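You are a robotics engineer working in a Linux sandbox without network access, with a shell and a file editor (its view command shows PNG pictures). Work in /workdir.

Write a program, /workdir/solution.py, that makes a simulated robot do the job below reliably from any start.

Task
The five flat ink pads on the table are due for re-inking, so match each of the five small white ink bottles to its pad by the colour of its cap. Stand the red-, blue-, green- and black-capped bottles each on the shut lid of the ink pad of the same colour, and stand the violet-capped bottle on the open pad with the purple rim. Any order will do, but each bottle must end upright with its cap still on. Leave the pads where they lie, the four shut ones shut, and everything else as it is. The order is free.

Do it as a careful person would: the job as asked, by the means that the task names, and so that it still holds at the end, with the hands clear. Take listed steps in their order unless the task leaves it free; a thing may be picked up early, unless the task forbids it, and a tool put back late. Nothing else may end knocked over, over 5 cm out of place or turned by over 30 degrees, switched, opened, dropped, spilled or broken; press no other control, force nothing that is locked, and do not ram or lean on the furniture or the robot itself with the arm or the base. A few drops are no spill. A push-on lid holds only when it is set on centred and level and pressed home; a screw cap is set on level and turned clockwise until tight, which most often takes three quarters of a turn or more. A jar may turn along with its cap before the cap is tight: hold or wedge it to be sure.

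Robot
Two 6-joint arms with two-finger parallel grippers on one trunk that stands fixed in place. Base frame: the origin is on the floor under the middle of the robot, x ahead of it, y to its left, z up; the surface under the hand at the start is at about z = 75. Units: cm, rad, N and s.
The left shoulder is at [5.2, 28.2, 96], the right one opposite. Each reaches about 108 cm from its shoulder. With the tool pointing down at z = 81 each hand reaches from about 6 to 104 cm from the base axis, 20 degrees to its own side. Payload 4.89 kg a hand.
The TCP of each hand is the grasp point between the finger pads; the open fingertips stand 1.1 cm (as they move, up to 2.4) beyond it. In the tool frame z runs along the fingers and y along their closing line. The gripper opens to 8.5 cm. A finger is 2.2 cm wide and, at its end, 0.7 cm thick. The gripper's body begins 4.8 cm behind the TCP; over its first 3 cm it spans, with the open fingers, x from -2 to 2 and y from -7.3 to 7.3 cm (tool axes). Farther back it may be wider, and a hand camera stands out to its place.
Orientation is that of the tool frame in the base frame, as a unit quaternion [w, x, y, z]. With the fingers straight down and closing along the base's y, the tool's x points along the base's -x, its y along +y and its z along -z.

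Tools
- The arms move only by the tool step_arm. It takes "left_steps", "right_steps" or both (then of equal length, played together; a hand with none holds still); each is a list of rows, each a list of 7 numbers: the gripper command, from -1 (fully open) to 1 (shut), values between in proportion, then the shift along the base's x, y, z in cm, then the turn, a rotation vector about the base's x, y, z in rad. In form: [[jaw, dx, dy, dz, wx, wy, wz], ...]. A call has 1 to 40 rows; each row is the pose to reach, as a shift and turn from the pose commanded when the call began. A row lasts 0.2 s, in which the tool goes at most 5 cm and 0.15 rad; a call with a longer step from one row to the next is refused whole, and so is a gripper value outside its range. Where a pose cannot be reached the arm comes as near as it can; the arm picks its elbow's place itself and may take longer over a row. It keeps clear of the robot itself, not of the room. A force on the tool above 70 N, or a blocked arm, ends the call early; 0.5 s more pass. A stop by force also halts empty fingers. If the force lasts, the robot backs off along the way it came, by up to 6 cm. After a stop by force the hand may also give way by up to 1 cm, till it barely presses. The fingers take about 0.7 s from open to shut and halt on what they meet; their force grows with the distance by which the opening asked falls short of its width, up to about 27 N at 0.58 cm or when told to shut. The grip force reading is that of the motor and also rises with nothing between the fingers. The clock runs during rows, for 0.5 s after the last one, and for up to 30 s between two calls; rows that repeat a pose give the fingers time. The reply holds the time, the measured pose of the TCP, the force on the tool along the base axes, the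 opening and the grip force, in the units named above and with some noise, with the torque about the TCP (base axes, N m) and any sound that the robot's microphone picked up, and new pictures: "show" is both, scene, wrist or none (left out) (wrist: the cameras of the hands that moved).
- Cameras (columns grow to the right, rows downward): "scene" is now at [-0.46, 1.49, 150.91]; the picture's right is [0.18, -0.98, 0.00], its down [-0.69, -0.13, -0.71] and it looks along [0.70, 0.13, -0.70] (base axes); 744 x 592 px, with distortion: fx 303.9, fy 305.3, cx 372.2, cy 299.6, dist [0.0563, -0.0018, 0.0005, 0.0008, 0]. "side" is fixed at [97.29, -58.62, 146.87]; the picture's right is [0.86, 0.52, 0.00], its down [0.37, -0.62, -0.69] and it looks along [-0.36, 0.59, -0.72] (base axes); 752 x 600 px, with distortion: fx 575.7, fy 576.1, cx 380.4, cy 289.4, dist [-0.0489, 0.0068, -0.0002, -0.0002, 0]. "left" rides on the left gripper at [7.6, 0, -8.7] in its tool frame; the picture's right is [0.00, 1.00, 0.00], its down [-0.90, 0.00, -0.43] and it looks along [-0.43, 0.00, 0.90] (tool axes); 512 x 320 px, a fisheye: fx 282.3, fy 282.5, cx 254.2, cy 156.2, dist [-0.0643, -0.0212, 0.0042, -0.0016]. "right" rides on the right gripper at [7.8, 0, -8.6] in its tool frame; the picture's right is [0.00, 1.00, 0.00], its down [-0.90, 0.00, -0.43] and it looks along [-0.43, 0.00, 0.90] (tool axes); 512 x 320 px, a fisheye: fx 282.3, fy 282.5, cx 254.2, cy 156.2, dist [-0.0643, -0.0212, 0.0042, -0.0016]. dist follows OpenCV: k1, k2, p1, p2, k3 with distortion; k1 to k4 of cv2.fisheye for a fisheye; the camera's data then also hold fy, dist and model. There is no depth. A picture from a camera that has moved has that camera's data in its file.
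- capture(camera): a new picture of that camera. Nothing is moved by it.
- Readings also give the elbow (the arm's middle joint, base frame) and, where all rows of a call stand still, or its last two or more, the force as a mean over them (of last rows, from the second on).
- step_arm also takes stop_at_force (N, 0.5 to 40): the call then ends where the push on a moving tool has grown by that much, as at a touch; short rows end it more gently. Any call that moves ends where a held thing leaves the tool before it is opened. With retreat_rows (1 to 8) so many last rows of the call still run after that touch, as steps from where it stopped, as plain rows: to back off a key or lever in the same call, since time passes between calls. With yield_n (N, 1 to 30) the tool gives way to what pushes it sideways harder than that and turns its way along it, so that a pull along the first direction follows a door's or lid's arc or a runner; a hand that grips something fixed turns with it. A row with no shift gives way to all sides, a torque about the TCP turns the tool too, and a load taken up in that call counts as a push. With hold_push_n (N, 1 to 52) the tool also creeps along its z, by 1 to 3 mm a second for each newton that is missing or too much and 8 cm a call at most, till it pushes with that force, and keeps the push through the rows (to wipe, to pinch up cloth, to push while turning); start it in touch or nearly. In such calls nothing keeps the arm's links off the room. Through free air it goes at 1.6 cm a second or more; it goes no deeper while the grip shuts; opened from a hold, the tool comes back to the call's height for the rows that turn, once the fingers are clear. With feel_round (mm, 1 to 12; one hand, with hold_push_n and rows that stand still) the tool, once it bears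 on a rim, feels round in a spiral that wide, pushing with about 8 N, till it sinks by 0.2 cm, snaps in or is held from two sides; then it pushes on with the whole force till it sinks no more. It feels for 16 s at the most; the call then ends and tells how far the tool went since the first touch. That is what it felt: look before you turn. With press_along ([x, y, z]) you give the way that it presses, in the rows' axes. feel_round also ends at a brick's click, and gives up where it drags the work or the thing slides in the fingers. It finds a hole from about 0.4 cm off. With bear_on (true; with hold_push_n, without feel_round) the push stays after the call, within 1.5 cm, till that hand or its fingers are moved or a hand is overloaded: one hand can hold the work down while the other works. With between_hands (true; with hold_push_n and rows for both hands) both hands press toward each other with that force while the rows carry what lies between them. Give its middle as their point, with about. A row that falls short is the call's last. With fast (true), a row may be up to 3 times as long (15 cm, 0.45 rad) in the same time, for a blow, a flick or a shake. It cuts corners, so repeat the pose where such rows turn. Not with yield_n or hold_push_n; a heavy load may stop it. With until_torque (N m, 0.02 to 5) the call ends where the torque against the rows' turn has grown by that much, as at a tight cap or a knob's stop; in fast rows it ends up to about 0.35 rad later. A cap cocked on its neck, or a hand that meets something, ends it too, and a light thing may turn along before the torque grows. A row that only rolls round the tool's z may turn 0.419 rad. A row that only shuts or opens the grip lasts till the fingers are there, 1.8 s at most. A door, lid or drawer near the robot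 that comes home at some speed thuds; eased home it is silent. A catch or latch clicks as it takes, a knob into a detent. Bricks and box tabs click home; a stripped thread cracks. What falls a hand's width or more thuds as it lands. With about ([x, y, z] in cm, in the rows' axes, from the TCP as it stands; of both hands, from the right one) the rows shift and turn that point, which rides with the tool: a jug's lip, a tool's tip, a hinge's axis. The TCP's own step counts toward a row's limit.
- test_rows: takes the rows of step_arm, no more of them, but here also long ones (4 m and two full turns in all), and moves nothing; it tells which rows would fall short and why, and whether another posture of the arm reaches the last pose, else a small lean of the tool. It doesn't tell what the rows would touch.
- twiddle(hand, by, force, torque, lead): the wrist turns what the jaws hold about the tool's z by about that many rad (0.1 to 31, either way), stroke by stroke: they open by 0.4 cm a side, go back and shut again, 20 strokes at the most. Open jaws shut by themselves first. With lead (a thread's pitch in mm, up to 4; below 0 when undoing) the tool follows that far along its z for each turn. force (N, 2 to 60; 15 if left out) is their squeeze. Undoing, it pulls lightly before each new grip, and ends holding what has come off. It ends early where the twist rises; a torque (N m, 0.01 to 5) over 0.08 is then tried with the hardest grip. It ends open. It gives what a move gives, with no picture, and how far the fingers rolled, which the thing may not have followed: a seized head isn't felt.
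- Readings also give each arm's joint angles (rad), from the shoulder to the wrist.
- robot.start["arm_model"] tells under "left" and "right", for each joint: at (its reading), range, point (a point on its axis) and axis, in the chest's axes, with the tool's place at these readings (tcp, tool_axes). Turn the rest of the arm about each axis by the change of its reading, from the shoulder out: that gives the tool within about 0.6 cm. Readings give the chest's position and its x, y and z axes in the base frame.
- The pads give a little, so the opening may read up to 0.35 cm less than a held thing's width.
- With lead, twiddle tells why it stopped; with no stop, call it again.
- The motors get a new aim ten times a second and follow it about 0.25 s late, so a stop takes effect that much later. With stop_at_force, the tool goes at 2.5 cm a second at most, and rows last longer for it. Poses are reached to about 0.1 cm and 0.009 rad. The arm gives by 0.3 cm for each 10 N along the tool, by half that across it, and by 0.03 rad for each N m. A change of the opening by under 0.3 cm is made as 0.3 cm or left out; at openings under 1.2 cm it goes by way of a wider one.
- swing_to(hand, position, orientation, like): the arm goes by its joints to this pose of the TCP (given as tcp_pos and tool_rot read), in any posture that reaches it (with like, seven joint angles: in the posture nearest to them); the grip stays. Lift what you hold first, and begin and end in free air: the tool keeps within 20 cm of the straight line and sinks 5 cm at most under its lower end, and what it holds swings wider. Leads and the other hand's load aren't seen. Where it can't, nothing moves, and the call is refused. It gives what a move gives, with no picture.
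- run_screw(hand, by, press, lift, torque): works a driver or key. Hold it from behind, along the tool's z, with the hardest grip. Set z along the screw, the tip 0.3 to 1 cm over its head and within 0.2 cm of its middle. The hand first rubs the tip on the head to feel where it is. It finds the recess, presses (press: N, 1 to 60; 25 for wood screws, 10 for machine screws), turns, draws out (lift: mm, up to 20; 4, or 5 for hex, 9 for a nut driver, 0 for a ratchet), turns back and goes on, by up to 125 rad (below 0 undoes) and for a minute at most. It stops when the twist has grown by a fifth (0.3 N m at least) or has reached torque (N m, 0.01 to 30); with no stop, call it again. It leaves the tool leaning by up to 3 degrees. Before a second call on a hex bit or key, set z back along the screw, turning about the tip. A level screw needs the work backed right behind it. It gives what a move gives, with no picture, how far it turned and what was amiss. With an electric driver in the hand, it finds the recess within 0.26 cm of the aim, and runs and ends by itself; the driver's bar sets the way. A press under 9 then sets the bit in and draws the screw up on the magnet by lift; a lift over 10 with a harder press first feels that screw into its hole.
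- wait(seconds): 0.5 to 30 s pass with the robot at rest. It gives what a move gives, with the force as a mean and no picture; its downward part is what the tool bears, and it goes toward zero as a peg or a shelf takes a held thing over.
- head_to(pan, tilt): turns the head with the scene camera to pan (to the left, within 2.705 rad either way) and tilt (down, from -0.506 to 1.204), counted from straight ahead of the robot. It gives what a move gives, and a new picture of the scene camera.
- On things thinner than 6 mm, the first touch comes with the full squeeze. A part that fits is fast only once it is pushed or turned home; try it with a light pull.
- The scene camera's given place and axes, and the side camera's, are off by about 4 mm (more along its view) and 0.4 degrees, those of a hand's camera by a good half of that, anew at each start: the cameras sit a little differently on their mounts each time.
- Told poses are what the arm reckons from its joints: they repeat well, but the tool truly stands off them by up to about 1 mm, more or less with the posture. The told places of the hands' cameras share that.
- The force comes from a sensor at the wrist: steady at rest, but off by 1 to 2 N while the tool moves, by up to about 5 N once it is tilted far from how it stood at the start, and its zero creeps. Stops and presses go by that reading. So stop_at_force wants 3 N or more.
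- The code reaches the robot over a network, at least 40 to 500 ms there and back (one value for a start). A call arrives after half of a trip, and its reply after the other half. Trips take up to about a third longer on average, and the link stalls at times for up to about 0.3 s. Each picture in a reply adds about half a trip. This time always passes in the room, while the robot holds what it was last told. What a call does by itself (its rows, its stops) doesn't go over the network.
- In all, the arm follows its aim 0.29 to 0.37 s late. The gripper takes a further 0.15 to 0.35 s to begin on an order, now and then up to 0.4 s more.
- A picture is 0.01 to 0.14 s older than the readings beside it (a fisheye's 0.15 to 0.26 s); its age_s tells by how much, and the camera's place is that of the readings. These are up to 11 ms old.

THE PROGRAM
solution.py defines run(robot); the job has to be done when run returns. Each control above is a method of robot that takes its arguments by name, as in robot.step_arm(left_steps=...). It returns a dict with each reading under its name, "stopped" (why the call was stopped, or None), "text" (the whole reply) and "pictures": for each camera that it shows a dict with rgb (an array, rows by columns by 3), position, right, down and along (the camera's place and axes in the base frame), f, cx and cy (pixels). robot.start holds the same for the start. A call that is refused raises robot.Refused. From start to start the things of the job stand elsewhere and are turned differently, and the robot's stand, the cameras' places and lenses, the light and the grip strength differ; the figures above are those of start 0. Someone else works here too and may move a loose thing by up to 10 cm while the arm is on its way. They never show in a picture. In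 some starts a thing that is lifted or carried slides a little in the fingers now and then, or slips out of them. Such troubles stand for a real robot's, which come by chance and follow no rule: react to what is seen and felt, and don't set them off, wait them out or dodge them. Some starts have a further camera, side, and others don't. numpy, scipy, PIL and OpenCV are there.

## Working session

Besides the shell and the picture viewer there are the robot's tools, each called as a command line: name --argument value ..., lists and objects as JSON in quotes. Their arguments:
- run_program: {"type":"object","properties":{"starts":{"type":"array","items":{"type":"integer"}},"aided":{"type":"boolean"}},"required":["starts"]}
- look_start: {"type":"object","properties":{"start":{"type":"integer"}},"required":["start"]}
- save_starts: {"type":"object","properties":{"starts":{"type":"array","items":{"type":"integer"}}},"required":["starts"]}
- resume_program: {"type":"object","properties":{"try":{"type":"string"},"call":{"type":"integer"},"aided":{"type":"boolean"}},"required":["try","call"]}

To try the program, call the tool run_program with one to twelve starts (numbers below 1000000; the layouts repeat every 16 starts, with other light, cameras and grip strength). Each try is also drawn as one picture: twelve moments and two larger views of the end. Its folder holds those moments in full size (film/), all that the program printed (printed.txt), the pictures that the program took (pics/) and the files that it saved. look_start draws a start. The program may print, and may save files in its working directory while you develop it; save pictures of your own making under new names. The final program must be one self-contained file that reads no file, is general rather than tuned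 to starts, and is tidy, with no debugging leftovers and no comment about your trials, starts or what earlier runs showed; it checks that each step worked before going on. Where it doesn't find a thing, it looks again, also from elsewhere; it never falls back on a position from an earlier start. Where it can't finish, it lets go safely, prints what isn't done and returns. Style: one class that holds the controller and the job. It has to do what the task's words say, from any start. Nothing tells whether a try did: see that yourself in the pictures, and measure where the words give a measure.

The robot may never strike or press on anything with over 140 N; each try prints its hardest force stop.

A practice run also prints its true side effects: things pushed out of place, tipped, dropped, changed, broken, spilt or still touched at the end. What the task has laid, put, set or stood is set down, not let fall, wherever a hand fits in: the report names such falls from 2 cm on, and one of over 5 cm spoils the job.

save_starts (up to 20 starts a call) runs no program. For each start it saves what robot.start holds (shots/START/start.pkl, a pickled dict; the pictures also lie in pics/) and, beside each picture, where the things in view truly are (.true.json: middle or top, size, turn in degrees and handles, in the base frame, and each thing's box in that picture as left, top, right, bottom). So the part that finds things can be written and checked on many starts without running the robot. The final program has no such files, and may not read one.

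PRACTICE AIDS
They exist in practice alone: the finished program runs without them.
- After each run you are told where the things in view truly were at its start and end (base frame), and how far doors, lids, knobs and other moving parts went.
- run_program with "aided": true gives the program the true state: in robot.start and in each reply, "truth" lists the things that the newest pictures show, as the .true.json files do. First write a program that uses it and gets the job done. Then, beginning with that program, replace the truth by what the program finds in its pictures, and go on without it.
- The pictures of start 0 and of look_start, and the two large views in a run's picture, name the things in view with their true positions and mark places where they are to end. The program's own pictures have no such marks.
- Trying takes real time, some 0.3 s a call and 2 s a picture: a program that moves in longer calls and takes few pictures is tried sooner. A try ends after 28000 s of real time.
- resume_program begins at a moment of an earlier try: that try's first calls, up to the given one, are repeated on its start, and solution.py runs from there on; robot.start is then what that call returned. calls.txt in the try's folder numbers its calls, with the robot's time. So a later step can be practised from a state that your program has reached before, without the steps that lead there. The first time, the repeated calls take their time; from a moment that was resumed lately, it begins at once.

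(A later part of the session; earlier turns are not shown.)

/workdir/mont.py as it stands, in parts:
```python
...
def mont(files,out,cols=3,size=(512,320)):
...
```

run_program --starts '[4,5,6,7,8,9,10,11,12,13,14,15]' --aided true

```text
start 4: the program ran to its end; ended at 175 s after 59 calls; force stops 0; side effects: none; picture: runs/004_start4/film.png
truly, at the start (base frame, cm): roll-on pad ink middle [60.0, -5.0, 79.2], turned -90.0 degrees; hinged ink pad middle [75.8, 31.2, 75.6], turned -118.0 degrees; roll-on pad ink middle [60.0, -17.0, 79.2], turned -90.0 degrees; hinged ink pad middle [73.3, 10.1, 75.6], turned -120.0 degrees; roll-on pad ink middle [60.0, 31.0, 79.2], turned -90.0 degrees; hinged ink pad middle [78.9, -7.0, 75.6], turned -99.0 degrees; roll-on pad ink middle [60.0, 19.0, 79.2], turned -90.0 degrees; hinged ink pad middle [72.1, -31.0, 75.6], turned 141.0 degrees; roll-on pad ink middle [60.0, 7.0, 79.2], turned -90.0 degrees; stamp pad middle [92.4, -15.4, 75.7], turned 26.0 degrees; ink bottle cap middle [60.0, 31.0, 82.5], turned -90.0 degrees; ink bottle cap middle [60.0, 19.0, 82.5], turned -90.0 degrees; red ink pad lid middle [75.7, 31.2, 76.4], turned to -0.0 degrees (shut 0.0, open 125.0); ink bottle cap middle [60.0, -17.0, 82.5], turned -90.0 degrees; black ink pad lid middle [72.1, -31.0, 76.4], turned to -0.0 degrees (shut 0.0, open 125.0); ink bottle cap middle [60.0, 7.0, 82.5], turned -90.0 degrees
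truly, at the end (base frame, cm): roll-on pad ink middle [75.8, 31.2, 80.9], turned -57.0 degrees; hinged ink pad middle [75.8, 31.2, 75.6], turned -118.0 degrees; roll-on pad ink middle [73.4, 10.1, 80.9], turned -77.0 degrees; hinged ink pad middle [73.3, 10.1, 75.6], turned -120.0 degrees; roll-on pad ink middle [78.9, -7.1, 80.9], turned -113.0 degrees; hinged ink pad middle [78.9, -7.0, 75.6], turned -99.0 degrees; roll-on pad ink middle [72.2, -31.1, 80.9], turned -133.0 degrees; hinged ink pad middle [72.1, -31.0, 75.6], turned 141.0 degrees; roll-on pad ink middle [92.4, -15.4, 80.4], turned -115.0 degrees; stamp pad middle [92.4, -15.4, 75.7], turned 26.0 degrees; ink bottle cap middle [72.2, -31.1, 84.1], turned -133.0 degrees; ink bottle cap middle [75.8, 31.2, 84.1], turned -57.0 degrees; ink bottle cap middle [73.4, 10.1, 84.1], turned -77.0 degrees; ink bottle cap middle [78.9, -7.1, 84.1], turned -113.0 degrees; ink bottle cap middle [92.4, -15.4, 83.7], turned -115.0 degrees; black ink pad lid middle [72.1, -31.0, 76.4], turned to -0.0 degrees (shut 0.0, open 125.0)
truly, parts that move: red ink pad lid turns from 0 (shut) to 125 (open) degrees: -0 at the start, -0 to -0 on the way, -0 at the end; black ink pad lid turns from 0 (shut) to 125 (open) degrees: -0 at the start, -0 to -0 on the way, -0 at the end; blue ink pad lid turns from 0 (shut) to 125 (open) degrees: -0 at the start, -0 to -0 on the way, -0 at the end; green ink pad lid turns from 0 (shut) to 125 (open) degrees: -0 at the start, -0 to -0 on the way, -0 at the end

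start 5: the program ran to its end; ended at 170 s after 61 calls; force stops 0; side effects: none; picture: runs/004_start5/film.png
truly, at the start (base frame, cm): roll-on pad ink middle [60.0, -10.0, 79.2], turned -90.0 degrees; hinged ink pad middle [72.4, 29.2, 75.6], turned -29.0 degrees; roll-on pad ink middle [60.0, -22.0, 79.2], turned -90.0 degrees; hinged ink pad middle [71.6, 10.9, 75.6], turned 152.0 degrees; roll-on pad ink middle [60.0, 26.0, 79.2], turned -90.0 degrees; hinged ink pad middle [73.6, -14.1, 75.6], turned 20.0 degrees; roll-on pad ink middle [60.0, 14.0, 79.2], turned -90.0 degrees; hinged ink pad middle [72.6, -33.7, 75.6], turned -126.0 degrees; roll-on pad ink middle [60.0, 2.0, 79.2], turned -90.0 degrees; stamp pad middle [86.2, -15.6, 75.7], turned 144.0 degrees; ink bottle cap middle [60.0, -22.0, 82.5], turned -90.0 degrees; ink bottle cap middle [60.0, 26.0, 82.5], turned -90.0 degrees; ink bottle cap middle [60.0, -10.0, 82.5], turned -90.0 degrees; red ink pad lid middle [72.4, 29.1, 76.4], turned to -0.0 degrees (shut 0.0, open 125.0); black ink pad lid middle [72.5, -33.7, 76.4], turned to -0.0 degrees (shut 0.0, open 125.0); green ink pad lid middle [73.6, -14.2, 76.4], turned to -0.0 degrees (shut 0.0, open 125.0)
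truly, at the end (base frame, cm): roll-on pad ink middle [72.4, 29.1, 80.9], turned -57.0 degrees; hinged ink pad middle [72.4, 29.2, 75.6], turned -29.0 degrees; roll-on pad ink middle [71.6, 10.9, 80.9], turned -71.0 degrees; hinged ink pad middle [71.6, 10.9, 75.6], turned 152.0 degrees; roll-on pad ink middle [73.6, -14.1, 80.9], turned -113.0 degrees; hinged ink pad middle [73.6, -14.1, 75.6], turned 20.0 degrees; roll-on pad ink middle [72.7, -33.7, 80.9], turned -129.0 degrees; hinged ink pad middle [72.6, -33.7, 75.6], turned -126.0 degrees; roll-on pad ink middle [86.3, -15.6, 80.4], turned -111.0 degrees; stamp pad middle [86.2, -15.6, 75.7], turned 144.0 degrees; ink bottle cap middle [72.4, 29.1, 84.1], turned -57.0 degrees; ink bottle cap middle [73.6, -14.1, 84.1], turned -113.0 degrees; ink bottle cap middle [71.6, 10.9, 84.1], turned -71.0 degrees; ink bottle cap middle [72.7, -33.7, 84.1], turned -129.0 degrees; ink bottle cap middle [86.3, -15.6, 83.7], turned -111.0 degrees; red ink pad lid middle [72.4, 29.1, 76.4], turned to -0.0 degrees (shut 0.0, open 125.0)
truly, parts that move: red ink pad lid turns from 0 (shut) to 125 (open) degrees: -0 at the start, -0 to -0 on the way, -0 at the end; black ink pad lid turns from 0 (shut) to 125 (open) degrees: -0 at the start, -0 to -0 on the way, -0 at the end; green ink pad lid turns from 0 (shut) to 125 (open) degrees: -0 at the start, -0 to -0 on the way, -0 at the end; blue ink pad lid turns from 0 (shut) to 125 (open) degrees: -0 at the start, -0 to -0 on the way, -0 at the end

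start 6: the program ran to its end; ended at 184 s after 61 calls; force stops 0; side effects: none; picture: runs/004_start6/film.png
truly, at the start (base frame, cm): roll-on pad ink middle [60.0, -15.0, 79.2], turned -90.0 degrees; hinged ink pad middle [69.2, 20.5, 75.6], turned -73.0 degrees; roll-on pad ink middle [60.0, -27.0, 79.2], turned -90.0 degrees; hinged ink pad middle [70.3, 2.9, 75.6], turned -139.0 degrees; roll-on pad ink middle [60.0, 21.0, 79.2], turned -90.0 degrees; hinged ink pad middle [74.9, -10.8, 75.6], turned -57.0 degrees; roll-on pad ink middle [60.0, 9.0, 79.2], turned -90.0 degrees; hinged ink pad middle [72.3, -28.5, 75.6], turned -96.0 degrees; roll-on pad ink middle [60.0, -3.0, 79.2], turned -90.0 degrees; stamp pad middle [94.6, -24.1, 75.7], turned -56.0 degrees; ink bottle cap middle [60.0, 21.0, 82.5], turned -90.0 degrees; ink bottle cap middle [60.0, 9.0, 82.5], turned -90.0 degrees; red ink pad lid middle [69.1, 20.5, 76.4], turned to -0.0 degrees (shut 0.0, open 125.0); ink bottle cap middle [60.0, -27.0, 82.5], turned -90.0 degrees; ink bottle cap middle [60.0, -3.0, 82.5], turned -90.0 degrees; black ink pad lid middle [72.2, -28.5, 76.4], turned to -0.0 degrees (shut 0.0, open 125.0)
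truly, at the end (base frame, cm): roll-on pad ink middle [69.3, 20.6, 80.9], turned -62.0 degrees; hinged ink pad middle [69.2, 20.5, 75.6], turned -73.0 degrees; roll-on pad ink middle [70.3, 3.0, 80.9], turned -71.0 degrees; hinged ink pad middle [70.3, 2.9, 75.6], turned -139.0 degrees; roll-on pad ink middle [75.0, -10.8, 80.9], turned -106.0 degrees; hinged ink pad middle [74.9, -10.8, 75.6], turned -57.0 degrees; roll-on pad ink middle [72.4, -28.5, 80.9], turned -122.0 degrees; hinged ink pad middle [72.3, -28.5, 75.6], turned -96.0 degrees; roll-on pad ink middle [94.6, -24.0, 80.4], turned -114.0 degrees; stamp pad middle [94.6, -24.1, 75.7], turned -56.0 degrees; ink bottle cap middle [69.3, 20.6, 84.1], turned -62.0 degrees; ink bottle cap middle [72.4, -28.5, 84.1], turned -122.0 degrees; ink bottle cap middle [75.0, -10.8, 84.1], turned -106.0 degrees; ink bottle cap middle [70.3, 3.0, 84.1], turned -71.0 degrees; red ink pad lid middle [69.1, 20.5, 76.4], turned to -0.0 degrees (shut 0.0, open 125.0); black ink pad lid middle [72.2, -28.5, 76.4], turned to -0.0 degrees (shut 0.0, open 125.0)
truly, parts that move: red ink pad lid turns from 0 (shut) to 125 (open) degrees: -0 at the start, -0 to -0 on the way, -0 at the end; black ink pad lid turns from 0 (shut) to 125 (open) degrees: -0 at the start, -0 to -0 on the way, -0 at the end; green ink pad lid turns from 0 (shut) to 125 (open) degrees: -0 at the start, -0 to -0 on the way, -0 at the end; blue ink pad lid turns from 0 (shut) to 125 (open) degrees: -0 at the start, -0 to -0 on the way, -0 at the end

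start 7: the program ran to its end; ended at 172 s after 58 calls; force stops 0; side effects: none; picture: runs/004_start7/film.png
truly, at the start (base frame, cm): roll-on pad ink middle [60.0, -5.0, 79.2], turned -90.0 degrees; hinged ink pad middle [71.9, 26.4, 75.6], turned -91.0 degrees; roll-on pad ink middle [60.0, -17.0, 79.2], turned -90.0 degrees; hinged ink pad middle [75.1, 9.7, 75.6], turned -70.0 degrees; roll-on pad ink middle [60.0, 31.0, 79.2], turned -90.0 degrees; hinged ink pad middle [72.7, -8.0, 75.6], turned -79.0 degrees; roll-on pad ink middle [60.0, 19.0, 79.2], turned -90.0 degrees; hinged ink pad middle [69.1, -21.6, 75.6], turned -18.0 degrees; roll-on pad ink middle [60.0, 7.0, 79.2], turned -90.0 degrees; stamp pad middle [86.7, -11.1, 75.7], turned 94.0 degrees; ink bottle cap middle [60.0, 19.0, 82.5], turned -90.0 degrees; ink bottle cap middle [60.0, 31.0, 82.5], turned -90.0 degrees; ink bottle cap middle [60.0, -17.0, 82.5], turned -90.0 degrees; ink bottle cap middle [60.0, 7.0, 82.5], turned -90.0 degrees; black ink pad lid middle [69.1, -21.7, 76.4], turned to -0.0 degrees (shut 0.0, open 125.0); ink bottle cap middle [60.0, -5.0, 82.5], turned -90.0 degrees
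truly, at the end (base frame, cm): roll-on pad ink middle [72.0, 26.4, 80.9], turned -62.0 degrees; hinged ink pad middle [71.9, 26.4, 75.6], turned -91.0 degrees; roll-on pad ink middle [75.1, 9.7, 80.9], turned -78.0 degrees; hinged ink pad middle [75.1, 9.7, 75.6], turned -70.0 degrees; roll-on pad ink middle [72.7, -8.1, 80.9], turned -115.0 degrees; hinged ink pad middle [72.7, -8.0, 75.6], turned -79.0 degrees; roll-on pad ink middle [69.2, -21.6, 80.9], turned -121.0 degrees; hinged ink pad middle [69.1, -21.6, 75.6], turned -18.0 degrees; roll-on pad ink middle [86.7, -11.1, 80.4], turned -111.0 degrees; stamp pad middle [86.7, -11.1, 75.7], turned 94.0 degrees; ink bottle cap middle [69.2, -21.6, 84.1], turned -121.0 degrees; ink bottle cap middle [72.0, 26.4, 84.1], turned -62.0 degrees; ink bottle cap middle [75.1, 9.7, 84.1], turned -78.0 degrees; ink bottle cap middle [72.7, -8.1, 84.1], turned -115.0 degrees; ink bottle cap middle [86.7, -11.1, 83.7], turned -111.0 degrees; black ink pad lid middle [69.1, -21.7, 76.4], turned to -0.0 degrees (shut 0.0, open 125.0)
truly, parts that move: black ink pad lid turns from 0 (shut) to 125 (open) degrees: -0 at the start, -0 to -0 on the way, -0 at the end; red ink pad lid turns from 0 (shut) to 125 (open) degrees: -0 at the start, -0 to -0 on the way, -0 at the end; blue ink pad lid turns from 0 (shut) to 125 (open) degrees: -0 at the start, -0 to -0 on the way, -0 at the end; green ink pad lid turns from 0 (shut) to 125 (open) degrees: -0 at the start, -0 to -0 on the way, -0 at the end

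start 8: the program ran to its end; ended at 157 s after 59 calls; force stops 0; side effects: none; picture: runs/004_start8/film.png
truly, at the start (base frame, cm): roll-on pad ink middle [55.0, -10.0, 79.2], turned -90.0 degrees; hinged ink pad middle [67.2, 34.2, 75.6], turned -92.0 degrees; roll-on pad ink middle [55.0, -22.0, 79.2], turned -90.0 degrees; hinged ink pad middle [68.6, 8.9, 75.6], turned -171.0 degrees; roll-on pad ink middle [55.0, 26.0, 79.2], turned -90.0 degrees; hinged ink pad middle [67.2, -4.2, 75.6], turned -34.0 degrees; roll-on pad ink middle [55.0, 14.0, 79.2], turned -90.0 degrees; hinged ink pad middle [69.0, -26.6, 75.6], turned -172.0 degrees; roll-on pad ink middle [55.0, 2.0, 79.2], turned -90.0 degrees; stamp pad middle [86.4, -6.1, 75.7], turned -10.0 degrees; ink bottle cap middle [55.0, 26.0, 82.5], turned -90.0 degrees; ink bottle cap middle [55.0, 14.0, 82.5], turned -90.0 degrees; ink bottle cap middle [55.0, -22.0, 82.5], turned -90.0 degrees; black ink pad lid middle [69.0, -26.5, 76.4], turned to -0.0 degrees (shut 0.0, open 125.0); ink bottle cap middle [55.0, -10.0, 82.5], turned -90.0 degrees; red ink pad lid middle [67.1, 34.2, 76.4], turned to -0.0 degrees (shut 0.0, open 125.0)
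truly, at the end (base frame, cm): roll-on pad ink middle [50.5, 8.3, 76.5], turned -173.0 degrees; hinged ink pad middle [67.2, 34.2, 75.6], turned -92.0 degrees; roll-on pad ink middle [68.7, 9.0, 80.9], turned -78.0 degrees; hinged ink pad middle [68.6, 8.9, 75.6], turned -171.0 degrees; roll-on pad ink middle [67.2, -4.1, 80.9], turned -101.0 degrees; hinged ink pad middle [67.2, -4.2, 75.6], turned -34.0 degrees; roll-on pad ink middle [69.0, -26.6, 80.9], turned -129.0 degrees; hinged ink pad middle [69.0, -26.6, 75.6], turned -172.0 degrees; roll-on pad ink middle [86.3, -6.1, 80.4], turned -111.0 degrees; stamp pad middle [86.4, -6.1, 75.7], turned -10.0 degrees; ink bottle cap middle [69.0, -26.6, 84.1], turned -129.0 degrees; ink bottle cap middle [68.7, 9.0, 84.1], turned -78.0 degrees; ink bottle cap middle [67.2, -4.1, 84.1], turned -101.0 degrees; ink bottle cap middle [86.3, -6.1, 83.7], turned -111.0 degrees; black ink pad lid middle [69.0, -26.5, 76.4], turned to -0.0 degrees (shut 0.0, open 125.0); red ink pad lid middle [67.1, 34.2, 76.4], turned to -0.0 degrees (shut 0.0, open 125.0)
truly, parts that move: black ink pad lid turns from 0 (shut) to 125 (open) degrees: -0 at the start, -0 to -0 on the way, -0 at the end; red ink pad lid turns from 0 (shut) to 125 (open) degrees: -0 at the start, -0 to -0 on the way, -0 at the end; blue ink pad lid turns from 0 (shut) to 125 (open) degrees: -0 at the start, -0 to -0 on the way, -0 at the end; green ink pad lid turns from 0 (shut) to 125 (open) degrees: -0 at the start, -0 to -0 on the way, -0 at the end

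start 9: the program ran to its end; ended at 164 s after 59 calls; force stops 0; side effects: none; picture: runs/004_start9/film.png
truly, at the start (base frame, cm): roll-on pad ink middle [60.0, -10.0, 79.2], turned -90.0 degrees; hinged ink pad middle [69.5, 24.4, 75.6], turned -28.0 degrees; roll-on pad ink middle [60.0, -22.0, 79.2], turned -90.0 degrees; hinged ink pad middle [74.7, 9.4, 75.6], turned 95.0 degrees; roll-on pad ink middle [60.0, 26.0, 79.2], turned -90.0 degrees; hinged ink pad middle [76.7, -8.9, 75.6], turned -29.0 degrees; roll-on pad ink middle [60.0, 14.0, 79.2], turned -90.0 degrees; hinged ink pad middle [62.2, -32.2, 75.6], turned 89.0 degrees; roll-on pad ink middle [60.0, 2.0, 79.2], turned -90.0 degrees; stamp pad middle [89.4, -20.4, 75.7], turned 93.0 degrees; ink bottle cap middle [60.0, 26.0, 82.5], turned -90.0 degrees; ink bottle cap middle [60.0, -22.0, 82.5], turned -90.0 degrees; red ink pad lid middle [69.5, 24.3, 76.4], turned to -0.0 degrees (shut 0.0, open 125.0); ink bottle cap middle [60.0, -10.0, 82.5], turned -90.0 degrees; ink bottle cap middle [60.0, 14.0, 82.5], turned -90.0 degrees; black ink pad lid middle [62.3, -32.2, 76.4], turned to -0.0 degrees (shut 0.0, open 125.0)
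truly, at the end (base frame, cm): roll-on pad ink middle [69.6, 24.3, 80.9], turned -62.0 degrees; hinged ink pad middle [69.5, 24.4, 75.6], turned -28.0 degrees; roll-on pad ink middle [74.7, 9.4, 80.9], turned -73.0 degrees; hinged ink pad middle [74.7, 9.4, 75.6], turned 95.0 degrees; roll-on pad ink middle [76.8, -9.0, 80.9], turned -109.0 degrees; hinged ink pad middle [76.7, -8.9, 75.6], turned -29.0 degrees; roll-on pad ink middle [62.2, -32.2, 80.9], turned -127.0 degrees; hinged ink pad middle [62.2, -32.2, 75.6], turned 89.0 degrees; roll-on pad ink middle [89.4, -20.4, 80.4], turned -114.0 degrees; stamp pad middle [89.4, -20.4, 75.7], turned 93.0 degrees; ink bottle cap middle [69.6, 24.3, 84.1], turned -62.0 degrees; ink bottle cap middle [74.7, 9.4, 84.1], turned -73.0 degrees; ink bottle cap middle [76.8, -9.0, 84.1], turned -109.0 degrees; ink bottle cap middle [62.2, -32.2, 84.1], turned -127.0 degrees; ink bottle cap middle [89.4, -20.4, 83.7], turned -114.0 degrees; red ink pad lid middle [69.5, 24.3, 76.4], turned to -0.0 degrees (shut 0.0, open 125.0)
truly, parts that move: red ink pad lid turns from 0 (shut) to 125 (open) degrees: -0 at the start, -0 to -0 on the way, -0 at the end; black ink pad lid turns from 0 (shut) to 125 (open) degrees: -0 at the start, -0 to -0 on the way, -0 at the end; blue ink pad lid turns from 0 (shut) to 125 (open) degrees: -0 at the start, -0 to -0 on the way, -0 at the end; green ink pad lid turns from 0 (shut) to 125 (open) degrees: -0 at the start, -0 to -0 on the way, -0 at the end

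start 10: the program ran to its end; ended at 178 s after 63 calls; force stops 0; side effects: none; picture: runs/004_start10/film.png
truly, at the start (base frame, cm): roll-on pad ink middle [60.0, -10.0, 79.2], turned -90.0 degrees; hinged ink pad middle [69.9, 27.6, 75.6], turned -75.0 degrees; roll-on pad ink middle [60.0, -22.0, 79.2], turned -90.0 degrees; hinged ink pad middle [70.3, 3.9, 75.6], turned 53.0 degrees; roll-on pad ink middle [60.0, 26.0, 79.2], turned -90.0 degrees; hinged ink pad middle [69.2, -11.2, 75.6], turned 3.0 degrees; roll-on pad ink middle [60.0, 14.0, 79.2], turned -90.0 degrees; hinged ink pad middle [65.2, -32.8, 75.6], turned -53.0 degrees; roll-on pad ink middle [60.0, 2.0, 79.2], turned -90.0 degrees; stamp pad middle [91.1, -13.5, 75.7], turned 92.0 degrees; ink bottle cap middle [60.0, -22.0, 82.5], turned -90.0 degrees; ink bottle cap middle [60.0, 26.0, 82.5], turned -90.0 degrees; red ink pad lid middle [69.8, 27.6, 76.4], turned to -0.0 degrees (shut 0.0, open 125.0); black ink pad lid middle [65.1, -32.9, 76.4], turned to -0.0 degrees (shut 0.0, open 125.0); ink bottle cap middle [60.0, 14.0, 82.5], turned -90.0 degrees; ink bottle cap middle [60.0, -10.0, 82.5], turned -90.0 degrees
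truly, at the end (base frame, cm): roll-on pad ink middle [69.9, 27.7, 80.9], turned -54.0 degrees; hinged ink pad middle [69.9, 27.6, 75.6], turned -75.0 degrees; roll-on pad ink middle [70.4, 3.9, 80.9], turned -75.0 degrees; hinged ink pad middle [70.3, 3.9, 75.6], turned 53.0 degrees; roll-on pad ink middle [69.2, -11.3, 80.9], turned -114.0 degrees; hinged ink pad middle [69.2, -11.2, 75.6], turned 3.0 degrees; roll-on pad ink middle [65.3, -32.8, 80.9], turned -127.0 degrees; hinged ink pad middle [65.2, -32.8, 75.6], turned -53.0 degrees; roll-on pad ink middle [91.0, -13.7, 80.4], turned -106.0 degrees; stamp pad middle [91.1, -13.5, 75.7], turned 92.0 degrees; ink bottle cap middle [69.9, 27.7, 84.1], turned -54.0 degrees; ink bottle cap middle [69.2, -11.3, 84.1], turned -114.0 degrees; ink bottle cap middle [65.3, -32.8, 84.1], turned -127.0 degrees; ink bottle cap middle [70.4, 3.9, 84.1], turned -75.0 degrees; ink bottle cap middle [91.0, -13.7, 83.7], turned -106.0 degrees; red ink pad lid middle [69.8, 27.6, 76.4], turned to -0.0 degrees (shut 0.0, open 125.0)
truly, parts that move: red ink pad lid turns from 0 (shut) to 125 (open) degrees: -0 at the start, -0 to -0 on the way, -0 at the end; black ink pad lid turns from 0 (shut) to 125 (open) degrees: -0 at the start, -0 to -0 on the way, -0 at the end; blue ink pad lid turns from 0 (shut) to 125 (open) degrees: -0 at the start, -0 to -0 on the way, -0 at the end; green ink pad lid turns from 0 (shut) to 125 (open) degrees: -0 at the start, -0 to -0 on the way, -0 at the end

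start 11: the program ran to its end; ended at 167 s after 59 calls; force stops 0; side effects: none; picture: runs/004_start11/film.png
truly, at the start (base frame, cm): roll-on pad ink middle [65.0, -10.0, 79.2], turned -90.0 degrees; hinged ink pad middle [76.0, 27.2, 75.6], turned 19.0 degrees; roll-on pad ink middle [65.0, -22.0, 79.2], turned -90.0 degrees; hinged ink pad middle [83.2, 5.2, 75.6], turned 84.0 degrees; roll-on pad ink middle [65.0, 26.0, 79.2], turned -90.0 degrees; hinged ink pad middle [77.4, -10.5, 75.6], turned 32.0 degrees; roll-on pad ink middle [65.0, 14.0, 79.2], turned -90.0 degrees; hinged ink pad middle [76.0, -34.8, 75.6], turned 142.0 degrees; roll-on pad ink middle [65.0, 2.0, 79.2], turned -90.0 degrees; stamp pad middle [89.6, -15.4, 75.7], turned -92.0 degrees; ink bottle cap middle [65.0, 14.0, 82.5], turned -90.0 degrees; ink bottle cap middle [65.0, -22.0, 82.5], turned -90.0 degrees; ink bottle cap middle [65.0, 26.0, 82.5], turned -90.0 degrees; ink bottle cap middle [65.0, 2.0, 82.5], turned -90.0 degrees; black ink pad lid middle [76.0, -34.8, 76.4], turned to -0.0 degrees (shut 0.0, open 125.0); ink bottle cap middle [65.0, -10.0, 82.5], turned -90.0 degrees
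truly, at the end (base frame, cm): roll-on pad ink middle [76.1, 27.2, 80.9], turned -60.0 degrees; hinged ink pad middle [76.0, 27.2, 75.6], turned 19.0 degrees; roll-on pad ink middle [83.2, 5.3, 80.9], turned -77.0 degrees; hinged ink pad middle [83.2, 5.2, 75.6], turned 84.0 degrees; roll-on pad ink middle [77.5, -10.5, 80.9], turned -111.0 degrees; hinged ink pad middle [77.4, -10.5, 75.6], turned 32.0 degrees; roll-on pad ink middle [76.0, -34.8, 80.9], turned -127.0 degrees; hinged ink pad middle [76.0, -34.8, 75.6], turned 142.0 degrees; roll-on pad ink middle [89.7, -15.2, 80.4], turned -108.0 degrees; stamp pad middle [89.6, -15.4, 75.7], turned -92.0 degrees; ink bottle cap middle [76.1, 27.2, 84.1], turned -60.0 degrees; ink bottle cap middle [77.5, -10.5, 84.1], turned -111.0 degrees; ink bottle cap middle [76.0, -34.8, 84.1], turned -127.0 degrees; ink bottle cap middle [89.7, -15.2, 83.7], turned -108.0 degrees; ink bottle cap middle [83.2, 5.3, 84.1], turned -77.0 degrees; red ink pad lid middle [76.0, 27.1, 76.4], turned to -0.0 degrees (shut 0.0, open 125.0)
truly, parts that move: black ink pad lid turns from 0 (shut) to 125 (open) degrees: -0 at the start, -0 to -0 on the way, -0 at the end; red ink pad lid turns from 0 (shut) to 125 (open) degrees: -0 at the start, -0 to -0 on the way, -0 at the end; green ink pad lid turns from 0 (shut) to 125 (open) degrees: -0 at the start, -0 to -0 on the way, -0 at the end; blue ink pad lid turns from 0 (shut) to 125 (open) degrees: -0 at the start, -0 to -0 on the way, -0 at the end

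start 12: the program ran to its end; ended at 166 s after 59 calls; force stops 0; side effects: none; picture: runs/004_start12/film.png
truly, at the start (base frame, cm): roll-on pad ink middle [65.0, -10.0, 79.2], turned -90.0 degrees; hinged ink pad middle [75.9, 33.2, 75.6], turned -61.0 degrees; roll-on pad ink middle [65.0, -22.0, 79.2], turned -90.0 degrees; hinged ink pad middle [82.2, 7.6, 75.6], turned -79.0 degrees; roll-on pad ink middle [65.0, 26.0, 79.2], turned -90.0 degrees; hinged ink pad middle [81.0, -6.6, 75.6], turned 88.0 degrees; roll-on pad ink middle [65.0, 14.0, 79.2], turned -90.0 degrees; hinged ink pad middle [76.4, -24.6, 75.6], turned 27.0 degrees; roll-on pad ink middle [65.0, 2.0, 79.2], turned -90.0 degrees; stamp pad middle [99.9, -10.0, 75.7], turned -45.0 degrees; ink bottle cap middle [65.0, -22.0, 82.5], turned -90.0 degrees; ink bottle cap middle [65.0, 14.0, 82.5], turned -90.0 degrees; ink bottle cap middle [65.0, 26.0, 82.5], turned -90.0 degrees; ink bottle cap middle [65.0, -10.0, 82.5], turned -90.0 degrees; black ink pad lid middle [76.4, -24.7, 76.4], turned to -0.0 degrees (shut 0.0, open 125.0); ink bottle cap middle [65.0, 2.0, 82.5], turned -90.0 degrees
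truly, at the end (base frame, cm): roll-on pad ink middle [75.9, 33.2, 80.9], turned -56.0 degrees; hinged ink pad middle [75.9, 33.2, 75.6], turned -61.0 degrees; roll-on pad ink middle [82.2, 7.6, 80.9], turned -75.0 degrees; hinged ink pad middle [82.2, 7.6, 75.6], turned -79.0 degrees; roll-on pad ink middle [81.1, -6.6, 80.9], turned -108.0 degrees; hinged ink pad middle [81.0, -6.6, 75.6], turned 88.0 degrees; roll-on pad ink middle [76.4, -24.6, 80.9], turned -120.0 degrees; hinged ink pad middle [76.4, -24.6, 75.6], turned 27.0 degrees; roll-on pad ink middle [99.9, -9.9, 80.4], turned -108.0 degrees; stamp pad middle [99.9, -10.0, 75.7], turned -45.0 degrees; ink bottle cap middle [76.4, -24.6, 84.1], turned -120.0 degrees; ink bottle cap middle [75.9, 33.2, 84.1], turned -56.0 degrees; ink bottle cap middle [82.2, 7.6, 84.1], turned -75.0 degrees; ink bottle cap middle [81.1, -6.6, 84.1], turned -108.0 degrees; black ink pad lid middle [76.4, -24.7, 76.4], turned to -0.0 degrees (shut 0.0, open 125.0); red ink pad lid middle [75.8, 33.1, 76.4], turned to -0.0 degrees (shut 0.0, open 125.0)
truly, parts that move: black ink pad lid turns from 0 (shut) to 125 (open) degrees: -0 at the start, -0 to -0 on the way, -0 at the end; green ink pad lid turns from 0 (shut) to 125 (open) degrees: -0 at the start, -0 to -0 on the way, -0 at the end; blue ink pad lid turns from 0 (shut) to 125 (open) degrees: -0 at the start, -0 to -0 on the way, -0 at the end; red ink pad lid turns from 0 (shut) to 125 (open) degrees: -0 at the start, -0 to -0 on the way, -0 at the end

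start 13: the program ran to its end; ended at 172 s after 61 calls; force stops 0; side effects: none; picture: runs/004_start13/film.png
truly, at the start (base frame, cm): roll-on pad ink middle [55.0, -10.0, 79.2], turned -90.0 degrees; hinged ink pad middle [66.3, 31.5, 75.6], turned 71.0 degrees; roll-on pad ink middle [55.0, -22.0, 79.2], turned -90.0 degrees; hinged ink pad middle [65.3, 9.8, 75.6], turned -3.0 degrees; roll-on pad ink middle [55.0, 26.0, 79.2], turned -90.0 degrees; hinged ink pad middle [66.9, -10.7, 75.6], turned -139.0 degrees; roll-on pad ink middle [55.0, 14.0, 79.2], turned -90.0 degrees; hinged ink pad middle [63.5, -27.7, 75.6], turned 71.0 degrees; roll-on pad ink middle [55.0, 2.0, 79.2], turned -90.0 degrees; stamp pad middle [86.4, -13.2, 75.7], turned 111.0 degrees; ink bottle cap middle [55.0, 26.0, 82.5], turned -90.0 degrees; ink bottle cap middle [55.0, 14.0, 82.5], turned -90.0 degrees; ink bottle cap middle [55.0, -22.0, 82.5], turned -90.0 degrees; red ink pad lid middle [66.4, 31.5, 76.4], turned to -0.0 degrees (shut 0.0, open 125.0); ink bottle cap middle [55.0, -10.0, 82.5], turned -90.0 degrees; black ink pad lid middle [63.6, -27.7, 76.4], turned to -0.0 degrees (shut 0.0, open 125.0)
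truly, at the end (base frame, cm): roll-on pad ink middle [66.3, 31.4, 80.9], turned -53.0 degrees; hinged ink pad middle [66.3, 31.5, 75.6], turned 71.0 degrees; roll-on pad ink middle [65.4, 9.8, 80.9], turned -71.0 degrees; hinged ink pad middle [65.3, 9.8, 75.6], turned -3.0 degrees; roll-on pad ink middle [66.9, -10.7, 80.9], turned -113.0 degrees; hinged ink pad middle [66.9, -10.7, 75.6], turned -139.0 degrees; roll-on pad ink middle [63.6, -27.7, 80.9], turned -125.0 degrees; hinged ink pad middle [63.5, -27.7, 75.6], turned 71.0 degrees; roll-on pad ink middle [86.5, -13.2, 80.4], turned -112.0 degrees; stamp pad middle [86.4, -13.2, 75.7], turned 111.0 degrees; ink bottle cap middle [63.6, -27.7, 84.1], turned -125.0 degrees; ink bottle cap middle [66.3, 31.4, 84.1], turned -53.0 degrees; ink bottle cap middle [66.9, -10.7, 84.1], turned -113.0 degrees; ink bottle cap middle [65.4, 9.8, 84.1], turned -71.0 degrees; ink bottle cap middle [86.5, -13.2, 83.7], turned -112.0 degrees; black ink pad lid middle [63.6, -27.7, 76.4], turned to -0.0 degrees (shut 0.0, open 125.0)
truly, parts that move: red ink pad lid turns from 0 (shut) to 125 (open) degrees: -0 at the start, -0 to -0 on the way, -0 at the end; black ink pad lid turns from 0 (shut) to 125 (open) degrees: -0 at the start, -0 to -0 on the way, -0 at the end; blue ink pad lid turns from 0 (shut) to 125 (open) degrees: -0 at the start, -0 to -0 on the way, -0 at the end; green ink pad lid turns from 0 (shut) to 125 (open) degrees: -0 at the start, -0 to -0 on the way, -0 at the end

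start 14: the program ran to its end; ended at 166 s after 60 calls; force stops 0; side effects: none; picture: runs/004_start14/film.png
truly, at the start (base frame, cm): roll-on pad ink middle [65.0, -10.0, 79.2], turned -90.0 degrees; hinged ink pad middle [72.2, 23.7, 75.6], turned -89.0 degrees; roll-on pad ink middle [65.0, -22.0, 79.2], turned -90.0 degrees; hinged ink pad middle [75.6, 8.0, 75.6], turned 125.0 degrees; roll-on pad ink middle [65.0, 26.0, 79.2], turned -90.0 degrees; hinged ink pad middle [81.7, -9.8, 75.6], turned 153.0 degrees; roll-on pad ink middle [65.0, 14.0, 79.2], turned -90.0 degrees; hinged ink pad middle [76.7, -35.7, 75.6], turned 45.0 degrees; roll-on pad ink middle [65.0, 2.0, 79.2], turned -90.0 degrees; stamp pad middle [99.6, -19.6, 75.7], turned -78.0 degrees; ink bottle cap middle [65.0, -22.0, 82.5], turned -90.0 degrees; ink bottle cap middle [65.0, 14.0, 82.5], turned -90.0 degrees; ink bottle cap middle [65.0, 26.0, 82.5], turned -90.0 degrees; ink bottle cap middle [65.0, 2.0, 82.5], turned -90.0 degrees; ink bottle cap middle [65.0, -10.0, 82.5], turned -90.0 degrees; black ink pad lid middle [76.7, -35.8, 76.4], turned to -0.0 degrees (shut 0.0, open 125.0)
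truly, at the end (base frame, cm): roll-on pad ink middle [72.2, 23.6, 80.9], turned -64.0 degrees; hinged ink pad middle [72.2, 23.7, 75.6], turned -89.0 degrees; roll-on pad ink middle [75.6, 8.1, 80.9], turned -73.0 degrees; hinged ink pad middle [75.6, 8.0, 75.6], turned 125.0 degrees; roll-on pad ink middle [81.7, -9.8, 80.9], turned -109.0 degrees; hinged ink pad middle [81.7, -9.8, 75.6], turned 153.0 degrees; roll-on pad ink middle [76.7, -35.6, 80.9], turned -128.0 degrees; hinged ink pad middle [76.7, -35.7, 75.6], turned 45.0 degrees; roll-on pad ink middle [99.7, -19.7, 80.4], turned -113.0 degrees; stamp pad middle [99.6, -19.6, 75.7], turned -78.0 degrees; ink bottle cap middle [72.2, 23.6, 84.1], turned -64.0 degrees; ink bottle cap middle [76.7, -35.6, 84.1], turned -128.0 degrees; ink bottle cap middle [75.6, 8.1, 84.1], turned -73.0 degrees; ink bottle cap middle [81.7, -9.8, 84.1], turned -109.0 degrees; red ink pad lid middle [72.1, 23.7, 76.4], turned to -0.0 degrees (shut 0.0, open 125.0); blue ink pad lid middle [75.7, 8.0, 76.4], turned to -0.0 degrees (shut 0.0, open 125.0)
truly, parts that move: black ink pad lid turns from 0 (shut) to 125 (open) degrees: -0 at the start, -0 to -0 on the way, -0 at the end; red ink pad lid turns from 0 (shut) to 125 (open) degrees: -0 at the start, -0 to -0 on the way, -0 at the end; green ink pad lid turns from 0 (shut) to 125 (open) degrees: -0 at the start, -0 to -0 on the way, -0 at the end; blue ink pad lid turns from 0 (shut) to 125 (open) degrees: -0 at the start, -0 to -0 on the way, -0 at the end

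start 15: the program ran to its end; ended at 184 s after 58 calls; force stops 0; side effects: none; picture: runs/004_start15/film.png
truly, at the start (base frame, cm): roll-on pad ink middle [65.0, -10.0, 79.2], turned -90.0 degrees; hinged ink pad middle [80.7, 34.9, 75.6], turned 153.0 degrees; roll-on pad ink middle [65.0, -22.0, 79.2], turned -90.0 degrees; hinged ink pad middle [80.1, 10.9, 75.6], turned 55.0 degrees; roll-on pad ink middle [65.0, 26.0, 79.2], turned -90.0 degrees; hinged ink pad middle [74.0, -9.4, 75.6], turned 154.0 degrees; roll-on pad ink middle [65.0, 14.0, 79.2], turned -90.0 degrees; hinged ink pad middle [80.6, -23.7, 75.6], turned -34.0 degrees; roll-on pad ink middle [65.0, 2.0, 79.2], turned -90.0 degrees; stamp pad middle [98.2, -13.1, 75.7], turned 16.0 degrees; ink bottle cap middle [65.0, 26.0, 82.5], turned -90.0 degrees; ink bottle cap middle [65.0, 14.0, 82.5], turned -90.0 degrees; ink bottle cap middle [65.0, -22.0, 82.5], turned -90.0 degrees; red ink pad lid middle [80.7, 35.0, 76.4], turned to -0.0 degrees (shut 0.0, open 125.0); black ink pad lid middle [80.6, -23.8, 76.4], turned to -0.0 degrees (shut 0.0, open 125.0); ink bottle cap middle [65.0, 2.0, 82.5], turned -90.0 degrees
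truly, at the end (base frame, cm): roll-on pad ink middle [80.7, 34.9, 80.9], turned -52.0 degrees; hinged ink pad middle [80.7, 34.9, 75.6], turned 153.0 degrees; roll-on pad ink middle [80.1, 10.9, 80.9], turned -73.0 degrees; hinged ink pad middle [80.1, 10.9, 75.6], turned 55.0 degrees; roll-on pad ink middle [74.1, -9.4, 80.9], turned -112.0 degrees; hinged ink pad middle [74.0, -9.4, 75.6], turned 154.0 degrees; roll-on pad ink middle [80.6, -23.6, 80.9], turned -120.0 degrees; hinged ink pad middle [80.6, -23.7, 75.6], turned -34.0 degrees; roll-on pad ink middle [98.2, -13.1, 80.4], turned -107.0 degrees; stamp pad middle [98.2, -13.1, 75.7], turned 16.0 degrees; ink bottle cap middle [80.6, -23.6, 84.1], turned -120.0 degrees; ink bottle cap middle [74.1, -9.4, 84.1], turned -112.0 degrees; ink bottle cap middle [80.1, 10.9, 84.1], turned -73.0 degrees; ink bottle cap middle [80.7, 34.9, 84.1], turned -52.0 degrees; black ink pad lid middle [80.6, -23.8, 76.4], turned to -0.0 degrees (shut 0.0, open 125.0); green ink pad lid middle [74.0, -9.3, 76.4], turned to -0.0 degrees (shut 0.0, open 125.0)
truly, parts that move: red ink pad lid turns from 0 (shut) to 125 (open) degrees: -0 at the start, -0 to -0 on the way, -0 at the end; black ink pad lid turns from 0 (shut) to 125 (open) degrees: -0 at the start, -0 to -0 on the way, -0 at the end; green ink pad lid turns from 0 (shut) to 125 (open) degrees: -0 at the start, -0 to -0 on the way, -0 at the end; blue ink pad lid turns from 0 (shut) to 125 (open) degrees: -0 at the start, -0 to -0 on the way, -0 at the end
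```

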